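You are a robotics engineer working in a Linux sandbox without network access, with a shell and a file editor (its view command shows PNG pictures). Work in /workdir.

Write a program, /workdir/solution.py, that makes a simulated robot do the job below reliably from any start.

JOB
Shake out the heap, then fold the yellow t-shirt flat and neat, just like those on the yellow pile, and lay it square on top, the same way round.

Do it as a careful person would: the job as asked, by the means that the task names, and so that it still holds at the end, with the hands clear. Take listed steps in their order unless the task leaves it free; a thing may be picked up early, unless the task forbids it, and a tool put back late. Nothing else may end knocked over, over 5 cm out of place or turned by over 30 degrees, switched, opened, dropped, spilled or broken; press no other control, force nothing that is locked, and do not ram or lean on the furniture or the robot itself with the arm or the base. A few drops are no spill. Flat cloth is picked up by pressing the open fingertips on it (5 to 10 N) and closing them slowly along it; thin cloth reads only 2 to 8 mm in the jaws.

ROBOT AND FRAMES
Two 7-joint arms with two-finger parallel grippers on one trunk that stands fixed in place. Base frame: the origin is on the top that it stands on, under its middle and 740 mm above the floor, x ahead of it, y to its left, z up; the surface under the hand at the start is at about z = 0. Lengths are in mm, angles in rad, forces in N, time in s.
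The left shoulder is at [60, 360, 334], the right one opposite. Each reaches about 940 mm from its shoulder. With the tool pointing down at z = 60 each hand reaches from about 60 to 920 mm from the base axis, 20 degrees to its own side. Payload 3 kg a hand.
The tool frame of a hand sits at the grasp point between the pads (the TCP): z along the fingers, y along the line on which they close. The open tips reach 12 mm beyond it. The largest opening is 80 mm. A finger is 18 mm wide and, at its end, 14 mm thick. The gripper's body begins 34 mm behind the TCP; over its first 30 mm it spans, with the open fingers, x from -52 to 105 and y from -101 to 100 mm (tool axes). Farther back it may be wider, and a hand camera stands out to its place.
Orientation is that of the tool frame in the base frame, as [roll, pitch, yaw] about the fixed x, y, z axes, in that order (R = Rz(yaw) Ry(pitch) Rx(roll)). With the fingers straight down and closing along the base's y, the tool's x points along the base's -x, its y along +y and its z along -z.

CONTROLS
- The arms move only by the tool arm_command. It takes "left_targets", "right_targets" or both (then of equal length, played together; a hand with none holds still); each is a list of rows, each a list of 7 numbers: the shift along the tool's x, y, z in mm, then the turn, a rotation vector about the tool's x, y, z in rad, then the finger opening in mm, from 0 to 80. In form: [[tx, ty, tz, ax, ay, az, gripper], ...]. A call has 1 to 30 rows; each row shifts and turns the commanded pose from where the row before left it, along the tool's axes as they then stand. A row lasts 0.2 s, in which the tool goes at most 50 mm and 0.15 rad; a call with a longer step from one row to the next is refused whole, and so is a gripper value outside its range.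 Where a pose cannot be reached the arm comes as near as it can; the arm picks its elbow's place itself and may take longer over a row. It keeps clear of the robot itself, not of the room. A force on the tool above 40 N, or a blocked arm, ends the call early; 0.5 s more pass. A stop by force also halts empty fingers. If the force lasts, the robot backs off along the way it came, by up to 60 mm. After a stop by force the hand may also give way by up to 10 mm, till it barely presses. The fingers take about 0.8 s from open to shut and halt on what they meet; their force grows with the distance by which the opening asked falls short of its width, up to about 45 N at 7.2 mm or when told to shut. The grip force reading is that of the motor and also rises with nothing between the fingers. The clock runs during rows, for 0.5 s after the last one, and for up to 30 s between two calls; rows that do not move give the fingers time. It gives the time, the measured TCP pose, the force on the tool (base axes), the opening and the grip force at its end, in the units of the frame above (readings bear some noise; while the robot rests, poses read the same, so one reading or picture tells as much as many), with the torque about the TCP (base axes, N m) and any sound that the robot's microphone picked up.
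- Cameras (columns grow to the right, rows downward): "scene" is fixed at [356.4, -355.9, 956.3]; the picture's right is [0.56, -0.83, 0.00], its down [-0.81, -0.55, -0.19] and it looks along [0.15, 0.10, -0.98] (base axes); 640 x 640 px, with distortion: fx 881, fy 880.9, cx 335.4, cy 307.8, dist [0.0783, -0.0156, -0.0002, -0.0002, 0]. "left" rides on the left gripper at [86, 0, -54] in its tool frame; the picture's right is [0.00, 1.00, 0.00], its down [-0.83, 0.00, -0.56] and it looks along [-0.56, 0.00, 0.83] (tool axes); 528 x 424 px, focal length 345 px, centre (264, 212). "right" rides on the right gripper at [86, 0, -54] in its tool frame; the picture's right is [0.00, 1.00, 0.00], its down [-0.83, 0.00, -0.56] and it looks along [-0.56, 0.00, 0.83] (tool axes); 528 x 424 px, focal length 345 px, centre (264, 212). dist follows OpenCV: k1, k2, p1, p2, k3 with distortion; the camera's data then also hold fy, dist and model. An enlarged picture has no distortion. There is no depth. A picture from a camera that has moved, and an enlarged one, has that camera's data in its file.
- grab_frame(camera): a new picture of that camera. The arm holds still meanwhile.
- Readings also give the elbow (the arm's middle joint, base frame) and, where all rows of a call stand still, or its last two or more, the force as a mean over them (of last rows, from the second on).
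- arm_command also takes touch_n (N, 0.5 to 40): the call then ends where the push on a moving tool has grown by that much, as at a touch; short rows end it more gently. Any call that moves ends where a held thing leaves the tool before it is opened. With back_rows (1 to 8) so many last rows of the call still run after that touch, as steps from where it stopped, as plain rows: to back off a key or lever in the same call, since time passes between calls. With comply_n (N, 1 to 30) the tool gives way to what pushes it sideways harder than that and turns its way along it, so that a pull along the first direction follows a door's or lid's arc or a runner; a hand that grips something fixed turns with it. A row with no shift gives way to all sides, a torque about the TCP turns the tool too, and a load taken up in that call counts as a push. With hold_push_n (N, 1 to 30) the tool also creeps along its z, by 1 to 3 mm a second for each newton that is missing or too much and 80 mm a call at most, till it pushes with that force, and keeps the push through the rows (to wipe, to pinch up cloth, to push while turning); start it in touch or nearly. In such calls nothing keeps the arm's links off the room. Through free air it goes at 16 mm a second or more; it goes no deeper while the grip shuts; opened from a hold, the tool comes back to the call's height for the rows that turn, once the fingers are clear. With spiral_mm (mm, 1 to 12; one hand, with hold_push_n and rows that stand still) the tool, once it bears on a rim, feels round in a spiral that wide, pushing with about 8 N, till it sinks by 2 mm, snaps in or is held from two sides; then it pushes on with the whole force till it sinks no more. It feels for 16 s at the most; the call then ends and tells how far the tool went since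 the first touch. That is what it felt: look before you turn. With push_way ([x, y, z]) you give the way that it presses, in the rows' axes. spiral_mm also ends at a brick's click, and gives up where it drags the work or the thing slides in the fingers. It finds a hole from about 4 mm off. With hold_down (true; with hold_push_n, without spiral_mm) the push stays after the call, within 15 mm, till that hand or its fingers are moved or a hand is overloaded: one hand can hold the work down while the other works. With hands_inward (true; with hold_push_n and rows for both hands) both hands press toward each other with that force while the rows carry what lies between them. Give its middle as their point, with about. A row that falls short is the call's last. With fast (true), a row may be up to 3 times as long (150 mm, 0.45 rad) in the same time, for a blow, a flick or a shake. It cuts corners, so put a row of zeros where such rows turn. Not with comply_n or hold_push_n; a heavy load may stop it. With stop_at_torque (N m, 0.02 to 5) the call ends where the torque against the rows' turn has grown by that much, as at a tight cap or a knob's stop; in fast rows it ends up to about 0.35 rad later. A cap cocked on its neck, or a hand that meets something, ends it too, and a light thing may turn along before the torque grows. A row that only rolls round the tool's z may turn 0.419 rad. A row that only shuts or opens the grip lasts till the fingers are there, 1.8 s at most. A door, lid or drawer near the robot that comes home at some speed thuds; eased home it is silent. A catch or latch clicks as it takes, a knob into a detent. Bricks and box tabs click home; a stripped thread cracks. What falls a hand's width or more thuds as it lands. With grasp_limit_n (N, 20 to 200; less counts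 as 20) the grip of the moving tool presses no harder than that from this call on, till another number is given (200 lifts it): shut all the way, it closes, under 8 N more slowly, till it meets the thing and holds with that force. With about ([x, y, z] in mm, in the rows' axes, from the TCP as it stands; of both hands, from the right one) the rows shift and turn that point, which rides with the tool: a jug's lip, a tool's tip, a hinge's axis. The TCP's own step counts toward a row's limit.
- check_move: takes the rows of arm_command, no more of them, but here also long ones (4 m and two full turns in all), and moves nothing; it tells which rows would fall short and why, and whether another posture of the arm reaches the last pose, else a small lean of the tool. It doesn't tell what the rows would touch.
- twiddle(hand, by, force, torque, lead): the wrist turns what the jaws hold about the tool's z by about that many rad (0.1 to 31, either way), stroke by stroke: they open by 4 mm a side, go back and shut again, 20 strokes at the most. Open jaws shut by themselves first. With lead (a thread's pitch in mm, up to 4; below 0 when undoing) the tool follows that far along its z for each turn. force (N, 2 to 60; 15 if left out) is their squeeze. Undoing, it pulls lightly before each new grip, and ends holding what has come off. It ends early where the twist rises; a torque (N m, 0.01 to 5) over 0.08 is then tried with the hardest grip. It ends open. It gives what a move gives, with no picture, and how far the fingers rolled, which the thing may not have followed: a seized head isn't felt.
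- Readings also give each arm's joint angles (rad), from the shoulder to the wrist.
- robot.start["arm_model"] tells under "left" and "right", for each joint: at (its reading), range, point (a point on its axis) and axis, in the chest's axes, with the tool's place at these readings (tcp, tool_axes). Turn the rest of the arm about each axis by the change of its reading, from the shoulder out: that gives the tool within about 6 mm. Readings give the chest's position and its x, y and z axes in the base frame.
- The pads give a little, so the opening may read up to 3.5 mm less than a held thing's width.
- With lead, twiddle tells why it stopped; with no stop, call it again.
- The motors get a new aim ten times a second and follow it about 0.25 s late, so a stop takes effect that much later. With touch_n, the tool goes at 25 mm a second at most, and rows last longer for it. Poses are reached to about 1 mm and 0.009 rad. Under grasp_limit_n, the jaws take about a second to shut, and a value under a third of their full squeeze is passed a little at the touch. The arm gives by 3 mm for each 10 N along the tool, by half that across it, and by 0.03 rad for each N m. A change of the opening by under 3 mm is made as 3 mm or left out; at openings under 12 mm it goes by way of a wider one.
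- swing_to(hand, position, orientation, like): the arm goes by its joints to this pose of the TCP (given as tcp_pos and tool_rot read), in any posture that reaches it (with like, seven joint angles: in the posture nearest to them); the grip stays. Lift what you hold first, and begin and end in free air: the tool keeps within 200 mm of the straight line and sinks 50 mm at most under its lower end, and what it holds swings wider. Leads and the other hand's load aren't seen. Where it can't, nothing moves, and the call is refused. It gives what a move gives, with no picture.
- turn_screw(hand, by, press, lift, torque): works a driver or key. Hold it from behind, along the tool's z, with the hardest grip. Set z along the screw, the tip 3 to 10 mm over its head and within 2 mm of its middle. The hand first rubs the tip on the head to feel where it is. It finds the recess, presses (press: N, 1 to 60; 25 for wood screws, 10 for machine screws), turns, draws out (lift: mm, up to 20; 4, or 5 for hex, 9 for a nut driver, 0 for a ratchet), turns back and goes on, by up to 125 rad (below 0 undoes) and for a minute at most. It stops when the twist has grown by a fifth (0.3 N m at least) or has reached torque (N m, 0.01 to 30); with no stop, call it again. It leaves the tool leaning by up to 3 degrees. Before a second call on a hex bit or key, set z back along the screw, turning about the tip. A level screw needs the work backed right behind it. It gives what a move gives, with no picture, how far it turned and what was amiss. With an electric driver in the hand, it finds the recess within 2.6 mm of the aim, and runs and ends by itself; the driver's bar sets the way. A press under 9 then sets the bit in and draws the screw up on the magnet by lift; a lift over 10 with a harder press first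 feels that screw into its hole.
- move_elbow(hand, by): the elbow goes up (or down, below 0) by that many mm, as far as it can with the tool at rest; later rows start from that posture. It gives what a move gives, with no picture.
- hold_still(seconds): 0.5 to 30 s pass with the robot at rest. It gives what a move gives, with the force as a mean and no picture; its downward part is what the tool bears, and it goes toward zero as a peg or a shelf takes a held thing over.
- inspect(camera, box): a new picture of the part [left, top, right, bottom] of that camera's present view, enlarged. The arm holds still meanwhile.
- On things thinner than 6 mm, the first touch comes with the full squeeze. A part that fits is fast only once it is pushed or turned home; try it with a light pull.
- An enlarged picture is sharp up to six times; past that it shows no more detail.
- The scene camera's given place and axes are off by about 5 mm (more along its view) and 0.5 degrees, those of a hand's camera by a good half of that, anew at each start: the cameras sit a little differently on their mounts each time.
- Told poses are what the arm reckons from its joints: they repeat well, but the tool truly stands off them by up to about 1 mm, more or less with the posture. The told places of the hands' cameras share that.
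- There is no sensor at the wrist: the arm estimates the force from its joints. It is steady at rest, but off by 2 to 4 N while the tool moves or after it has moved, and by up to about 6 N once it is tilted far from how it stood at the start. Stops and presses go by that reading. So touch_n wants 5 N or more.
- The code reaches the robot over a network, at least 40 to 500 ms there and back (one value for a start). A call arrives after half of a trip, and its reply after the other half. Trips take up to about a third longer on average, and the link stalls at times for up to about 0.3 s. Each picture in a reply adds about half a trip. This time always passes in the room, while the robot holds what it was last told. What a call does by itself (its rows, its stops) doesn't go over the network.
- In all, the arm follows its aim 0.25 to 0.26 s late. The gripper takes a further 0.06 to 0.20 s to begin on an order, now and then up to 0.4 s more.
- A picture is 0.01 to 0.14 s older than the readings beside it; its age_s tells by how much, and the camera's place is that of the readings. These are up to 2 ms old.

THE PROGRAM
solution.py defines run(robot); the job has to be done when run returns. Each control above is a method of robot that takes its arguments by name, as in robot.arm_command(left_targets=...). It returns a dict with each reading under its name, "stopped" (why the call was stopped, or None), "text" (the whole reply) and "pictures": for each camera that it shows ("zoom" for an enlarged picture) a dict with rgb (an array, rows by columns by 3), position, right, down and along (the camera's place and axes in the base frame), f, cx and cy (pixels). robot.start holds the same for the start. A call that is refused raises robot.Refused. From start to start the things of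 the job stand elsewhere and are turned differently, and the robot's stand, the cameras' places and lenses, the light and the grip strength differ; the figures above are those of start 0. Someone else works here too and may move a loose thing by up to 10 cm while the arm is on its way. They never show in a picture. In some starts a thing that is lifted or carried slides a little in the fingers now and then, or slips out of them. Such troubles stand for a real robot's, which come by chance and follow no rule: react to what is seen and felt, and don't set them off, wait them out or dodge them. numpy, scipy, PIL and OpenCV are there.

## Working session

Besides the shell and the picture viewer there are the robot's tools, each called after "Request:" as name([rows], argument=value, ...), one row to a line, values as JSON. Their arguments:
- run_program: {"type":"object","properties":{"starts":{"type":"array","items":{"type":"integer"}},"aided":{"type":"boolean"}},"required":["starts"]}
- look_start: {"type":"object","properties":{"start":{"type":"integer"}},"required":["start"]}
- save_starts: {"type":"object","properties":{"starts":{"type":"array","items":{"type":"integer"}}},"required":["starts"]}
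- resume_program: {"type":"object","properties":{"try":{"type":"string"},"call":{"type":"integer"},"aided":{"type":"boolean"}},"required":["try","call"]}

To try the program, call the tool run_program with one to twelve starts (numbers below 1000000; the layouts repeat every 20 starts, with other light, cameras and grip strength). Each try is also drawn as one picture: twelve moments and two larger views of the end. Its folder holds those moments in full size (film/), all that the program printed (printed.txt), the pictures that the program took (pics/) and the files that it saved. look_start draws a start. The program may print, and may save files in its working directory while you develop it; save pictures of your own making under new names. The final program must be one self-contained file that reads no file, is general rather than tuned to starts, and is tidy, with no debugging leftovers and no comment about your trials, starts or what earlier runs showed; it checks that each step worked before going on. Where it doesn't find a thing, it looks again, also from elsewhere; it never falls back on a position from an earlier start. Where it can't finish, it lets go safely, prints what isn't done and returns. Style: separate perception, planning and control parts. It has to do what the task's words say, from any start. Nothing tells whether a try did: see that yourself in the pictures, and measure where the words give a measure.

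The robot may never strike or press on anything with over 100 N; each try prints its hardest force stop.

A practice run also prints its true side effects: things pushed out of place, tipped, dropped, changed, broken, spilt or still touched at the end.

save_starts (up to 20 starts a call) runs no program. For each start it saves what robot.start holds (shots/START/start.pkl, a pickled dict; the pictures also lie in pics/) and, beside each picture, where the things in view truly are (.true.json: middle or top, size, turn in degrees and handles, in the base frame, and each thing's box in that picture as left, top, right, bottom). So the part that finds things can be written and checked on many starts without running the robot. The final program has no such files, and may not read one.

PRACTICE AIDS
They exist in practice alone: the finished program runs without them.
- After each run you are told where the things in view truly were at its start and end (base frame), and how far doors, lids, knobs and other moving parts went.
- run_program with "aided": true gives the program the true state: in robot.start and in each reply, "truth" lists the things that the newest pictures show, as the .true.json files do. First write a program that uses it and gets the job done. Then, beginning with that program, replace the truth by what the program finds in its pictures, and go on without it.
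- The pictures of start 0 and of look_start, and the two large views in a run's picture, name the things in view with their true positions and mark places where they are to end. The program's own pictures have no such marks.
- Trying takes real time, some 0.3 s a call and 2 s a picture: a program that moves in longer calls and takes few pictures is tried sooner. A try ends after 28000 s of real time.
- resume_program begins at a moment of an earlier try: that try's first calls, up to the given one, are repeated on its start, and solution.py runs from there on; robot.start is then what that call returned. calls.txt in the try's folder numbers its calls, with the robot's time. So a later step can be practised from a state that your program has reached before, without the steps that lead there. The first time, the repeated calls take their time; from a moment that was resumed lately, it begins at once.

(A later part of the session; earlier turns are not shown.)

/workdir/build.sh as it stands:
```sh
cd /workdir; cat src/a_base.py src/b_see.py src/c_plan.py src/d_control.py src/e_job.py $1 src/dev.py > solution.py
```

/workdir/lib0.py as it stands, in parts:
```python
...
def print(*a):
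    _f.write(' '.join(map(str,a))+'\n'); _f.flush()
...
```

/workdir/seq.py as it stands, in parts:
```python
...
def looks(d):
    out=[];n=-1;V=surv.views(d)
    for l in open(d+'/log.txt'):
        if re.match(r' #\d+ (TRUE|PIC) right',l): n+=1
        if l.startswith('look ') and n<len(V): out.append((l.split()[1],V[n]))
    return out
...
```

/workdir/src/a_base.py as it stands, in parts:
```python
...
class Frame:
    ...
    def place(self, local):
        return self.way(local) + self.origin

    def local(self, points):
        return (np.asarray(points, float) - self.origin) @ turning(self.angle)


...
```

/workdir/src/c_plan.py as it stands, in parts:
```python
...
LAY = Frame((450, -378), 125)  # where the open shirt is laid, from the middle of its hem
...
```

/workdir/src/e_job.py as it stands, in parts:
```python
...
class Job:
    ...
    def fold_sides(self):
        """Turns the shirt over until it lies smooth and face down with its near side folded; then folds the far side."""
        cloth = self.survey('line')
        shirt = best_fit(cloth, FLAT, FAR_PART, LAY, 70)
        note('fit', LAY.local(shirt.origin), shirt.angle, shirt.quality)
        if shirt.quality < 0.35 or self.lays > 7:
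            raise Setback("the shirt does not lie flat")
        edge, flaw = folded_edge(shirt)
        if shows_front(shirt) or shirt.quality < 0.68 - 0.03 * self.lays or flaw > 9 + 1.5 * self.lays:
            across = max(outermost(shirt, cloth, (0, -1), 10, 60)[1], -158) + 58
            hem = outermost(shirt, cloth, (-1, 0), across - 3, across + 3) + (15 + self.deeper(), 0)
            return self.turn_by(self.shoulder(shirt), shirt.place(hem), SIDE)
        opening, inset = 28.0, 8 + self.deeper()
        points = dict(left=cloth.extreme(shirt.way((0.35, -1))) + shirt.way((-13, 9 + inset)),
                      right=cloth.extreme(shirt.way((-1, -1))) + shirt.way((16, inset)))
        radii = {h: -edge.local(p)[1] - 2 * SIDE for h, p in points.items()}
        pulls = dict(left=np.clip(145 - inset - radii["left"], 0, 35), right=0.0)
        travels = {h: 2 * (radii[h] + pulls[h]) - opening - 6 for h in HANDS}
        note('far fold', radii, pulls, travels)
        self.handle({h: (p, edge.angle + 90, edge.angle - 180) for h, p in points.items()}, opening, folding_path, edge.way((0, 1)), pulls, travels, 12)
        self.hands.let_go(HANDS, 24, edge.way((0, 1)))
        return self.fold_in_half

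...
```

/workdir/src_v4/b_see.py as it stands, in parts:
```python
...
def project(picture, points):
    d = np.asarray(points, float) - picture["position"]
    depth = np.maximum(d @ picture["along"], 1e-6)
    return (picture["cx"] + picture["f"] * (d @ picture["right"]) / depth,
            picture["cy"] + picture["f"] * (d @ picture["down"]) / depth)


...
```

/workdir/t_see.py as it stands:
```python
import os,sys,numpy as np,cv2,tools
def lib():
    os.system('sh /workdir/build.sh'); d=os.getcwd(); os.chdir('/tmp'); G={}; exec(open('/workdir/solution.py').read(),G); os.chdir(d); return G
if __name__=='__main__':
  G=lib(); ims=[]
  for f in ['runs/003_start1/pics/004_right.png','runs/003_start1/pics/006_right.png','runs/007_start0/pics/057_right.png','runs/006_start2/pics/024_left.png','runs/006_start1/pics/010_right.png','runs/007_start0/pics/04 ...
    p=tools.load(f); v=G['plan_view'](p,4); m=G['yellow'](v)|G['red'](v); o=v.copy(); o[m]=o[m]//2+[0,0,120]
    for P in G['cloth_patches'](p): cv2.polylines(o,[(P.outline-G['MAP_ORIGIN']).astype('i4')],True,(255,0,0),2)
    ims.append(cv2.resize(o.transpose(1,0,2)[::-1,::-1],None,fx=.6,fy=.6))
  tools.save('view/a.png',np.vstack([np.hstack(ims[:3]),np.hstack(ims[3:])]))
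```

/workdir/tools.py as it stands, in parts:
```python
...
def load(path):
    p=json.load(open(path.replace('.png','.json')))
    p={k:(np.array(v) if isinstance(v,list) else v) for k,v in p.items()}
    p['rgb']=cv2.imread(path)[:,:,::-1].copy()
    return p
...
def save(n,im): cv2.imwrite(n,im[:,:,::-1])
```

Request:
run_program(starts=[12,13,14,15,16,17,18,19,20,21,22,24], aided=true)

```text
start 12: the program ran to its end; ended at 385 s after 126 calls; force stops 0; side effects: none; picture: runs/017_start12/film.png
truly, at the start (base frame, mm): yellow t-shirt middle [333.0, -354.0, 35.0], its own corners (two of the hem, then the upper outer ends) [[377.0, -362.0, 1.0], [327.0, -382.0, 2.0], [218.0, -364.0, 1.0], [373.0, -297.0, 1.0]], the middle of its top edge [304.0, -354.0, 56.0], 18% lying open; caddy leaflet middle [624.0, 35.0, 133.0], turned -90.0 degrees; checked cloth middle [545.0, -604.0, 18.0], its own corners [[558.0, -573.0, 1.0], [454.0, -569.0, 37.0], [487.0, -541.0, 25.0], [600.0, -737.0, 6.0]], 30% lying open; folded yellow t-shirt middle [181.0, -586.0, 31.0], turned -78.0 degrees; folded yellow t-shirt middle [191.0, -574.0, 10.0], turned -80.0 degrees
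truly, at the end (base frame, mm): yellow t-shirt middle [220.0, -578.0, 59.0], its own corners (two of the hem, then the upper outer ends) [[309.0, -533.0, 16.0], [313.0, -622.0, 32.0], [283.0, -526.0, 63.0], [274.0, -581.0, 54.0]], the middle of its top edge [320.0, -589.0, 79.0], 24% lying open; folded yellow t-shirt middle [181.0, -586.0, 31.0], turned -78.0 degrees; folded yellow t-shirt middle [191.0, -574.0, 10.0], turned -80.0 degrees; caddy leaflet middle [624.0, 35.0, 133.0], turned -90.0 degrees

start 13: the program ran to its end; ended at 298 s after 92 calls; force stops 0; side effects: none; picture: runs/017_start13/film.png
truly, at the start (base frame, mm): yellow t-shirt middle [333.0, -354.0, 35.0], its own corners (two of the hem, then the upper outer ends) [[377.0, -362.0, 1.0], [327.0, -382.0, 2.0], [218.0, -364.0, 1.0], [373.0, -297.0, 1.0]], the middle of its top edge [303.0, -354.0, 56.0], 18% lying open; caddy leaflet middle [624.0, 35.0, 133.0], turned -90.0 degrees; folded yellow t-shirt middle [181.0, -582.0, 31.0], turned -84.0 degrees; folded yellow t-shirt middle [192.0, -573.0, 10.0], turned -86.0 degrees; checked cloth middle [545.0, -604.0, 18.0], its own corners [[558.0, -573.0, 1.0], [454.0, -569.0, 37.0], [487.0, -541.0, 25.0], [600.0, -737.0, 6.0]], 30% lying open
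truly, at the end (base frame, mm): yellow t-shirt middle [188.0, -580.0, 61.0], its own corners (two of the hem, then the upper outer ends) [[286.0, -531.0, 43.0], [261.0, -604.0, 51.0], [217.0, -533.0, 71.0], [196.0, -611.0, 50.0]], the middle of its top edge [293.0, -574.0, 46.0], 22% lying open; folded yellow t-shirt middle [181.0, -582.0, 31.0], turned -84.0 degrees; folded yellow t-shirt middle [192.0, -573.0, 10.0], turned -86.0 degrees; caddy leaflet middle [624.0, 35.0, 133.0], turned -90.0 degrees

start 14: the program ran to its end; ended at 540 s after 178 calls; force stops 2, the hardest at 40 N; side effects: none; picture: runs/017_start14/film.png
truly, at the start (base frame, mm): yellow t-shirt middle [333.0, -354.0, 35.0], its own corners (two of the hem, then the upper outer ends) [[377.0, -362.0, 1.0], [327.0, -382.0, 2.0], [218.0, -364.0, 1.0], [373.0, -297.0, 1.0]], the middle of its top edge [304.0, -354.0, 56.0], 18% lying open; caddy leaflet middle [624.0, 35.0, 133.0], turned -90.0 degrees; checked cloth middle [545.0, -604.0, 18.0], its own corners [[558.0, -573.0, 1.0], [454.0, -569.0, 37.0], [487.0, -541.0, 25.0], [600.0, -737.0, 6.0]], 30% lying open; folded yellow t-shirt middle [102.0, -556.0, 31.0], turned -87.0 degrees; folded yellow t-shirt middle [114.0, -550.0, 10.0], turned -89.0 degrees
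truly, at the end (base frame, mm): yellow t-shirt middle [355.0, -200.0, 7.0], its own corners (two of the hem, then the upper outer ends) [[565.0, -276.0, 2.0], [436.0, -19.0, 1.0], [174.0, -11.0, 13.0], [374.0, -453.0, 17.0]], the middle of its top edge [348.0, -210.0, 6.0], 67% lying open; oil dropper middle [75.0, 70.0, 39.0], turned -90.0 degrees; teal caddy middle [245.0, 135.0, 13.0], turned -90.0 degrees; checked cloth middle [545.0, -604.0, 18.0], its own corners [[558.0, -573.0, 1.0], [454.0, -569.0, 37.0], [487.0, -541.0, 25.0], [600.0, -737.0, 6.0]], 30% lying open; folded yellow t-shirt middle [102.0, -556.0, 31.0], turned -87.0 degrees
Not done: the shirt does not lie folded and square on the pile.

start 15: the program ran to its end; ended at 549 s after 177 calls; force stops 1, the hardest at 40 N; side effects: none; picture: runs/017_start15/film.png
truly, at the start (base frame, mm): yellow t-shirt middle [311.0, -352.0, 32.0], its own corners (two of the hem, then the upper outer ends) [[316.0, -431.0, 1.0], [307.0, -359.0, 1.0], [409.0, -302.0, 1.0], [234.0, -407.0, 1.0]], the middle of its top edge [333.0, -268.0, 5.0], 20% lying open; caddy leaflet middle [624.0, 35.0, 133.0], turned -90.0 degrees; checked cloth middle [545.0, -604.0, 18.0], its own corners [[558.0, -573.0, 1.0], [454.0, -569.0, 37.0], [487.0, -541.0, 25.0], [600.0, -737.0, 6.0]], 30% lying open
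truly, at the end (base frame, mm): yellow t-shirt middle [369.0, -226.0, 8.0], its own corners (two of the hem, then the upper outer ends) [[353.0, -445.0, 13.0], [544.0, -334.0, 12.0], [499.0, -82.0, 8.0], [222.0, -181.0, 11.0]], the middle of its top edge [285.0, -69.0, 2.0], 73% lying open; oil dropper middle [75.0, 70.0, 39.0], turned -90.0 degrees; folded yellow t-shirt middle [157.0, -598.0, 31.0], turned -94.0 degrees; folded yellow t-shirt middle [167.0, -599.0, 10.0], turned -97.0 degrees; needle case middle [75.0, 135.0, 35.0], turned -90.0 degrees; nozzle tube middle [10.0, 99.0, 30.0], turned -90.0 degrees
Not done: the shirt does not lie folded and square on the pile.

start 16: the program ran to its end; ended at 549 s after 169 calls; force stops 2, the hardest at 40 N; side effects: none; picture: runs/017_start16/film.png
truly, at the start (base frame, mm): yellow t-shirt middle [333.0, -354.0, 35.0], its own corners (two of the hem, then the upper outer ends) [[377.0, -362.0, 1.0], [327.0, -382.0, 2.0], [218.0, -364.0, 1.0], [373.0, -297.0, 1.0]], the middle of its top edge [304.0, -354.0, 56.0], 18% lying open; caddy leaflet middle [624.0, 35.0, 133.0], turned -90.0 degrees; checked cloth middle [545.0, -604.0, 18.0], its own corners [[558.0, -573.0, 1.0], [454.0, -569.0, 37.0], [487.0, -541.0, 25.0], [600.0, -737.0, 6.0]], 30% lying open; folded yellow t-shirt middle [115.0, -586.0, 31.0], turned -82.0 degrees; folded yellow t-shirt middle [126.0, -576.0, 10.0], turned -84.0 degrees
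truly, at the end (base frame, mm): yellow t-shirt middle [360.0, -177.0, 8.0], its own corners (two of the hem, then the upper outer ends) [[544.0, -286.0, 2.0], [421.0, -376.0, 13.0], [236.0, -76.0, 8.0], [445.0, -60.0, 1.0]], the middle of its top edge [256.0, -34.0, 2.0], 69% lying open; checked cloth middle [545.0, -604.0, 18.0], its own corners [[558.0, -573.0, 1.0], [454.0, -569.0, 37.0], [487.0, -541.0, 25.0], [600.0, -737.0, 6.0]], 30% lying open
Not done: the shirt does not lie folded and square on the pile.

start 17: the program ran to its end; ended at 546 s after 172 calls; force stops 0; side effects: none; picture: runs/017_start17/film.png
truly, at the start (base frame, mm): yellow t-shirt middle [311.0, -352.0, 32.0], its own corners (two of the hem, then the upper outer ends) [[316.0, -431.0, 1.0], [307.0, -359.0, 1.0], [409.0, -302.0, 1.0], [234.0, -407.0, 1.0]], the middle of its top edge [333.0, -268.0, 5.0], 20% lying open; caddy leaflet middle [624.0, 35.0, 133.0], turned -90.0 degrees; checked cloth middle [545.0, -604.0, 18.0], its own corners [[558.0, -573.0, 1.0], [454.0, -569.0, 37.0], [487.0, -541.0, 25.0], [600.0, -737.0, 6.0]], 30% lying open
truly, at the end (base frame, mm): yellow t-shirt middle [409.0, -219.0, 15.0], its own corners (two of the hem, then the upper outer ends) [[458.0, -248.0, 5.0], [557.0, -379.0, 2.0], [331.0, -167.0, 39.0], [274.0, -131.0, 6.0]], the middle of its top edge [319.0, -64.0, 11.0], 39% lying open; checked cloth middle [545.0, -604.0, 18.0], its own corners [[558.0, -573.0, 1.0], [454.0, -569.0, 37.0], [487.0, -541.0, 25.0], [600.0, -737.0, 6.0]], 30% lying open; caddy leaflet middle [624.0, 35.0, 133.0], turned -90.0 degrees
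Not done: the shirt does not lie folded and square on the pile.

start 18: the program ran to its end; ended at 542 s after 172 calls; force stops 1, the hardest at 40 N; side effects: none; picture: runs/017_start18/film.png
truly, at the start (base frame, mm): yellow t-shirt middle [329.0, -358.0, 32.0], its own corners (two of the hem, then the upper outer ends) [[325.0, -279.0, 1.0], [334.0, -351.0, 1.0], [231.0, -407.0, 1.0], [406.0, -303.0, 1.0]], the middle of its top edge [307.0, -442.0, 5.0], 20% lying open; caddy leaflet middle [624.0, 35.0, 133.0], turned -90.0 degrees; checked cloth middle [545.0, -604.0, 18.0], its own corners [[558.0, -573.0, 1.0], [454.0, -569.0, 37.0], [487.0, -541.0, 25.0], [600.0, -737.0, 6.0]], 30% lying open
truly, at the end (base frame, mm): yellow t-shirt middle [310.0, -195.0, 6.0], its own corners (two of the hem, then the upper outer ends) [[342.0, -453.0, 17.0], [519.0, -311.0, 10.0], [395.0, 30.0, 10.0], [290.0, -114.0, 10.0]], the middle of its top edge [169.0, -57.0, 2.0], 71% lying open; oil dropper middle [75.0, 70.0, 39.0], turned -90.0 degrees; folded yellow t-shirt middle [114.0, -587.0, 31.0], turned -96.0 degrees; needle case middle [75.0, 135.0, 35.0], turned -90.0 degrees; nozzle tube middle [10.0, 99.0, 30.0], turned -90.0 degrees; folded yellow t-shirt middle [124.0, -589.0, 10.0], turned -98.0 degrees; checked cloth middle [545.0, -604.0, 18.0], its own corners [[558.0, -573.0, 1.0], [454.0, -569.0, 37.0], [487.0, -541.0, 25.0], [600.0, -737.0, 6.0]], 30% lying open
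Not done: the shirt does not lie folded and square on the pile.

start 19: the program ran to its end; ended at 536 s after 153 calls; force stops 0; side effects: none; picture: runs/017_start19/film.png
truly, at the start (base frame, mm): yellow t-shirt middle [333.0, -354.0, 35.0], its own corners (two of the hem, then the upper outer ends) [[377.0, -362.0, 1.0], [327.0, -382.0, 2.0], [218.0, -364.0, 1.0], [373.0, -297.0, 1.0]], the middle of its top edge [304.0, -354.0, 56.0], 18% lying open; caddy leaflet middle [624.0, 35.0, 133.0], turned -90.0 degrees; checked cloth middle [545.0, -604.0, 18.0], its own corners [[558.0, -573.0, 1.0], [454.0, -569.0, 37.0], [487.0, -541.0, 25.0], [600.0, -737.0, 6.0]], 30% lying open; teal caddy middle [245.0, 135.0, 13.0], turned -90.0 degrees; folded yellow t-shirt middle [124.0, -587.0, 31.0], turned -95.0 degrees; folded yellow t-shirt middle [134.0, -589.0, 10.0], turned -97.0 degrees
truly, at the end (base frame, mm): yellow t-shirt middle [460.0, -254.0, 12.0], its own corners (two of the hem, then the upper outer ends) [[564.0, -460.0, 14.0], [442.0, -247.0, 40.0], [305.0, -111.0, 4.0], [447.0, -140.0, 25.0]], the middle of its top edge [350.0, -149.0, 6.0], 38% lying open; checked cloth middle [545.0, -604.0, 18.0], its own corners [[558.0, -573.0, 1.0], [454.0, -569.0, 37.0], [487.0, -541.0, 25.0], [600.0, -737.0, 6.0]], 30% lying open; caddy leaflet middle [624.0, 35.0, 133.0], turned -90.0 degrees
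Not done: the shirt does not lie folded and square on the pile.

start 20: the program ran to its end; ended at 535 s after 161 calls; force stops 0; side effects: none; picture: runs/017_start20/film.png
truly, at the start (base frame, mm): yellow t-shirt middle [333.0, -354.0, 35.0], its own corners (two of the hem, then the upper outer ends) [[377.0, -362.0, 1.0], [327.0, -382.0, 2.0], [218.0, -364.0, 1.0], [373.0, -297.0, 1.0]], the middle of its top edge [304.0, -354.0, 56.0], 18% lying open; caddy leaflet middle [624.0, 35.0, 133.0], turned -90.0 degrees; folded yellow t-shirt middle [192.0, -587.0, 31.0], turned -97.0 degrees; folded yellow t-shirt middle [201.0, -590.0, 10.0], turned -99.0 degrees; checked cloth middle [545.0, -604.0, 18.0], its own corners [[558.0, -573.0, 1.0], [454.0, -569.0, 37.0], [487.0, -541.0, 25.0], [600.0, -737.0, 6.0]], 30% lying open
truly, at the end (base frame, mm): yellow t-shirt middle [395.0, -255.0, 18.0], its own corners (two of the hem, then the upper outer ends) [[577.0, -452.0, 12.0], [432.0, -277.0, 2.0], [221.0, -108.0, 5.0], [415.0, -252.0, 1.0]], the middle of its top edge [365.0, -111.0, 8.0], 37% lying open; checked cloth middle [545.0, -604.0, 18.0], its own corners [[558.0, -573.0, 1.0], [454.0, -569.0, 37.0], [487.0, -541.0, 25.0], [600.0, -737.0, 6.0]], 30% lying open; caddy leaflet middle [624.0, 35.0, 133.0], turned -90.0 degrees
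Not done: the shirt does not lie folded and square on the pile.

start 21: the program ran to its end; ended at 539 s after 175 calls; force stops 1, the hardest at 40 N; side effects: none; picture: runs/017_start21/film.png
truly, at the start (base frame, mm): yellow t-shirt middle [307.0, -355.0, 35.0], its own corners (two of the hem, then the upper outer ends) [[263.0, -348.0, 1.0], [313.0, -328.0, 2.0], [423.0, -345.0, 1.0], [268.0, -413.0, 1.0]], the middle of its top edge [337.0, -355.0, 56.0], 18% lying open; caddy leaflet middle [624.0, 35.0, 133.0], turned -90.0 degrees; checked cloth middle [545.0, -604.0, 18.0], its own corners [[558.0, -573.0, 1.0], [454.0, -569.0, 37.0], [487.0, -541.0, 25.0], [600.0, -737.0, 6.0]], 30% lying open; folded yellow t-shirt middle [241.0, -606.0, 31.0], turned -86.0 degrees; folded yellow t-shirt middle [254.0, -600.0, 10.0], turned -89.0 degrees
truly, at the end (base frame, mm): yellow t-shirt middle [323.0, -192.0, 9.0], its own corners (two of the hem, then the upper outer ends) [[495.0, -346.0, 10.0], [397.0, -400.0, 7.0], [322.0, -69.0, 13.0], [256.0, -133.0, 29.0]], the middle of its top edge [218.0, -29.0, 2.0], 50% lying open; checked cloth middle [545.0, -604.0, 18.0], its own corners [[558.0, -573.0, 1.0], [454.0, -569.0, 37.0], [487.0, -541.0, 25.0], [600.0, -737.0, 6.0]], 30% lying open
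Not done: the shirt does not lie folded and square on the pile.

start 22: the program ran to its end; ended at 541 s after 183 calls; force stops 1, the hardest at 40 N; side effects: none; picture: runs/017_start22/film.png
truly, at the start (base frame, mm): yellow t-shirt middle [311.0, -352.0, 32.0], its own corners (two of the hem, then the upper outer ends) [[316.0, -431.0, 1.0], [307.0, -359.0, 1.0], [409.0, -302.0, 1.0], [234.0, -407.0, 1.0]], the middle of its top edge [333.0, -268.0, 5.0], 20% lying open; caddy leaflet middle [624.0, 35.0, 133.0], turned -90.0 degrees; checked cloth middle [545.0, -604.0, 18.0], its own corners [[558.0, -573.0, 1.0], [454.0, -569.0, 37.0], [487.0, -541.0, 25.0], [600.0, -737.0, 6.0]], 30% lying open; folded yellow t-shirt middle [252.0, -580.0, 31.0], turned -83.0 degrees; folded yellow t-shirt middle [264.0, -570.0, 10.0], turned -86.0 degrees
truly, at the end (base frame, mm): yellow t-shirt middle [378.0, -265.0, 13.0], its own corners (two of the hem, then the upper outer ends) [[238.0, -83.0, 6.0], [396.0, -238.0, 1.0], [588.0, -442.0, 4.0], [249.0, -111.0, 21.0]], the middle of its top edge [464.0, -254.0, 2.0], 37% lying open; checked cloth middle [545.0, -604.0, 18.0], its own corners [[558.0, -573.0, 1.0], [454.0, -569.0, 37.0], [487.0, -541.0, 25.0], [600.0, -737.0, 6.0]], 30% lying open; caddy leaflet middle [624.0, 35.0, 133.0], turned -90.0 degrees
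Not done: the shirt does not lie folded and square on the pile.

start 24: the program ran to its end; ended at 534 s after 170 calls; force stops 0; side effects: none; picture: runs/017_start24/film.png
truly, at the start (base frame, mm): yellow t-shirt middle [333.0, -354.0, 35.0], its own corners (two of the hem, then the upper outer ends) [[377.0, -362.0, 1.0], [327.0, -382.0, 2.0], [218.0, -364.0, 1.0], [373.0, -297.0, 1.0]], the middle of its top edge [304.0, -354.0, 56.0], 18% lying open; caddy leaflet middle [624.0, 35.0, 133.0], turned -90.0 degrees; checked cloth middle [545.0, -604.0, 18.0], its own corners [[558.0, -573.0, 1.0], [454.0, -569.0, 37.0], [487.0, -541.0, 25.0], [600.0, -737.0, 6.0]], 30% lying open
truly, at the end (base frame, mm): yellow t-shirt middle [397.0, -262.0, 16.0], its own corners (two of the hem, then the upper outer ends) [[256.0, -115.0, 10.0], [460.0, -203.0, 4.0], [576.0, -437.0, 20.0], [253.0, -131.0, 8.0]], the middle of its top edge [355.0, -344.0, 2.0], 37% lying open; checked cloth middle [545.0, -604.0, 18.0], its own corners [[558.0, -573.0, 1.0], [454.0, -569.0, 37.0], [487.0, -541.0, 25.0], [600.0, -737.0, 6.0]], 30% lying open; caddy leaflet middle [624.0, 35.0, 133.0], turned -90.0 degrees
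Not done: the shirt does not lie folded and square on the pile.
```

```bash
cd /workdir && cat > summ.py <<'E'
import sys,re,glob
run=sys.argv[1]; ks=sys.argv[2:] or sorted((d.split('start')[-1] for d in glob.glob(f'runs/{run}_start*')),key=int)
for k in ks:
    out=[]
    for l in open(f'runs/{run}_start{k}/log.txt'):
        w=l.split()
        if l.startswith('look'): out.append({'heap':'H','cone':'c','diag':'d','line':'L','strip':'S','packet':'P','turned':'T','stacked':'X'}.get(w[1],w[1]))
        elif l.startswith('fit'): out[-1]+=w[-1][2:]
        elif l.startswith('edge'): out[-1]+='/%.0f'%float(w[-1])
        elif l.startswith('neckline'): out[-1]+='u' if int(w[1])>57 or int(w[3])>100 else ''
        elif l.startswith('packet'): out[-1]+='(%s x %s o%s f%s)'%(w[5],w[6],w[8],w[10])
        elif l.startswith('stacked'): out[-1]+=''.join(x+' ' for x in w[1:])
        elif l.startswith('SETBACK'): out.append('!<'+' '.join(w[1:])[:52]+'>')
        elif l.startswith('EXC'): out.append('EXC')
    print(k+':',' '.join(out))
E
python3 summ.py 017
```

```text
12: H c c c c d c d L91/3u L90/3 S(433 x 183 o4.54 f0.96) P(217 x 197 o3.19 f0.94) T(222 x 176 o4.07 f0.93) X[8.49 -12.47] -13.36  X[15.54 -4.90] -25 
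13: H c c c d L72/15u L79/3 S(428 x 176 o11.93 f0.98) P(218 x 190 o1.85 f0.94) T(218 x 165 o11.34 f0.96) X[-1.22 0.25] -8.07 
14: H c c d c c c d c c d c c c c d L59/4 L31 !<the shirt does not lie flat> H c
15: H c d c d L78/4 L90/3 L90/4u L66/2 S(424 x 179 o14.96 f0.99) P(231 x 197 o3.32 f0.92) T(273 x 172 o17.55 f0.95) !<the packet is not neat> H c c c !<stopped in row 2 (left hand): the force on the tool > H c d
16: H c c c d L46/31u L77/10 L87/6u L78/1 S(433 x 181 o12.35 f0.99) !<stopped in row 5 (left hand): the arm was blocked (a> H c c d c d L37/15u L51/52
17: H c d c c c d L38/80 L62/35 L34 !<the shirt does not lie flat> H c d c d c d c d
18: H c d c d L87/6 L91/3u L68/1 !<no way to reach [[415.0, 7.0], [556.0, -189.0]]> H c d c d L34 !<the shirt does not lie flat> H c d c d
19: H c c c c d c d L55/8 L63/20 L66/12 L61/21 L62/13 L41/15 L21 !<the shirt does not lie flat> H c
20: H c c c d L57/13u L58/17 L61/6u L63/8 L68/3 L55/2 L62/3 S(425 x 179 o17.42 f0.98) P(222 x 203 o3.39 f0.91) T(227 x 197 o10.16 f0.85) !<the packet is not neat> H c c
21: H c c d L86/3u L86/4 S(433 x 183 o6.41 f0.99) P(232 x 206 o4.08 f0.94) T(240 x 198 o11.30 f0.88) !<the packet is not neat> H c d c d c d L90/4 L83/7 L79/1
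22: H c d c d L63/8 L74/9 L84/15 L68/4 !<no way to reach [[439.0, -11.0], [548.0, -197.0]]> H !<stopped in row 10 (right hand): the force on the too> H c c d c d c d c d
24: H c c c c c d c d L60/11u L82/18 L90/2u L73/2 L77/0 S(421 x 170 o21 f1.01) P(228 x 203 o7.35 f0.91) T(239 x 200 o9.40 f0.88) !<the packet is not neat> H c
```

```bash
cd /workdir && cat > ov.py <<'E'
"""ov.py cols scale run:start:name[:index] ...: surveys drawn in the LAY frame"""
import sys,numpy as np,cv2,tools,seq
from t_see import lib
G=lib(); G['note']=lambda *a:None; L=G['LAY']; P=G['FLAT']
def cloth(p): return [q for q in G['cloth_patches'](p,4) if q.inside.mean(0)[1]>-480][0]
def draw(f,s,name,z=4):
    F,A,C={'turned':(G['TURNED'],(-160,160),(-140,140)),'packet':(L,(170,490),(-140,140)),'strip':(L,(-50,480),(-140,150)),'diag':(L,(-110,520),(-290,190)),'cone':(L,(-130,520),(-230,190))}.get(name,(L,(-60,480),(-290,170)))
    p=tools.load(f); a,c=np.meshgrid(np.arange(A[1],A[0],-s),np.arange(C[0],C[1],s)); xy=F.place(np.dstack([a,c]))
    u,v,_=tools.project(p,np.dstack([xy,np.full(a.shape,z)])); im=cv2.remap(p['rgb'],u.astype('f4'),v.astype('f4'),cv2.INTER_CUBIC)
    im=np.clip(im*(220./np.percentile(im[...,0],97)),0,255).astype('u1')
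    px=lambda q:np.column_stack([(A[1]-q[:,0])/s,(q[:,1]-C[0])/s]).round().astype('i4')
    if name=='line':
        sh=G['best_fit'](cloth(p),P,G['FAR_PART'],L,70)
        cv2.polylines(im,[px(L.local(sh.place(P.corners)))],True,(255,0,0),1)
    q=f.split('/'); cv2.putText(im,q[1].split('start')[-1]+':'+q[-1][:3],(3,im.shape[0]-6),0,0.5,(255,0,255),2)
    return im
def sheet(ims,cols):
    h,w=max(i.shape[0] for i in ims),max(i.shape[1] for i in ims); ims=[np.pad(i,((0,h-i.shape[0]),(0,w-i.shape[1]),(0,0))) for i in ims]
    while len(ims)%cols: ims.append(ims[0]*0)
    tools.save('view/a.png',np.vstack([np.hstack(ims[i:i+cols]) for i in range(0,len(ims),cols)]))
if __name__=='__main__':
    cols,s=int(sys.argv[1]),float(sys.argv[2]); ims=[]
    for a in sys.argv[3:]:
        run,ks,names,*i=a.split(':')
        for k in ks.split(','):
            fs=[(n,f) for n,f in seq.looks(f'runs/{run}_start{k}') if n in names.split(',')]
            ims+=[draw(f,s,n) for n,f in (fs if not i else fs[int(i[0]):int(i[1]) if len(i)>1 and i[1] else None] if len(i)>1 else [fs[int(i[0])]])]
    sheet(ims,cols)
E
python3 ov.py 7 2.0 017:19,20:line 017:14,17:line 017:16:line 017:18:line:-1 017:22,24:line:0:4
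```

```text
(no output)
```

View /workdir/view/a.png

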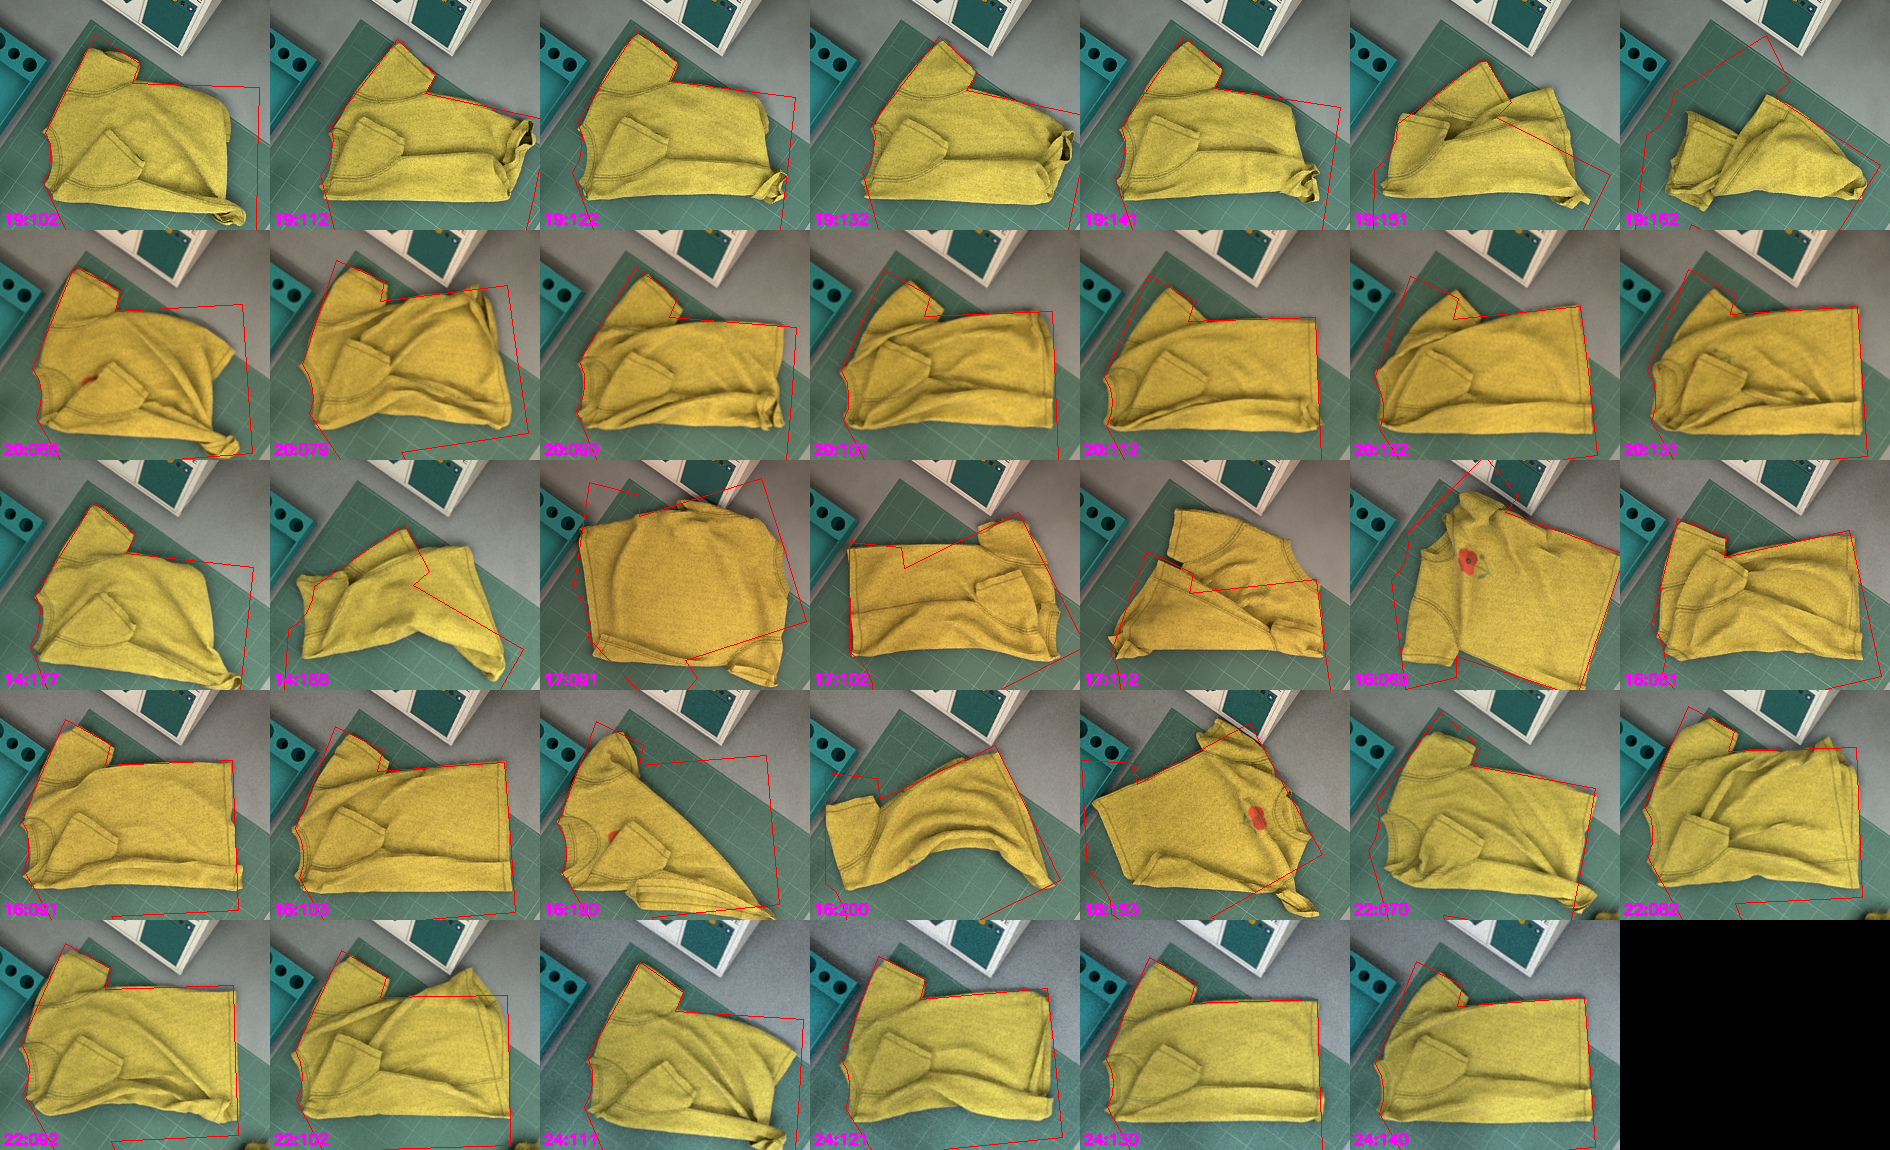

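```bash
cd /workdir && python3 - <<'E'
import ov,seq,numpy as np,tools
rows=[]
for k in (12,13,15,20,21,24):
    L=seq.looks(f'runs/017_start{k}'); i=[n for n,_ in L].index('strip')
    ims=[ov.draw(f,1.25,n) for n,f in L[i-1:i+3]]
    ims[0]=ims[0][10:-10]
    h=max(x.shape[0] for x in ims); rows.append(np.hstack([np.pad(x,((0,h-x.shape[0]),(0,0),(0,0))) for x in ims]))
tools.save('view/a.png',np.vstack(rows[:3])); tools.save('view/b.png',np.vstack(rows[3:]))
E
```

```text
(no output)
```

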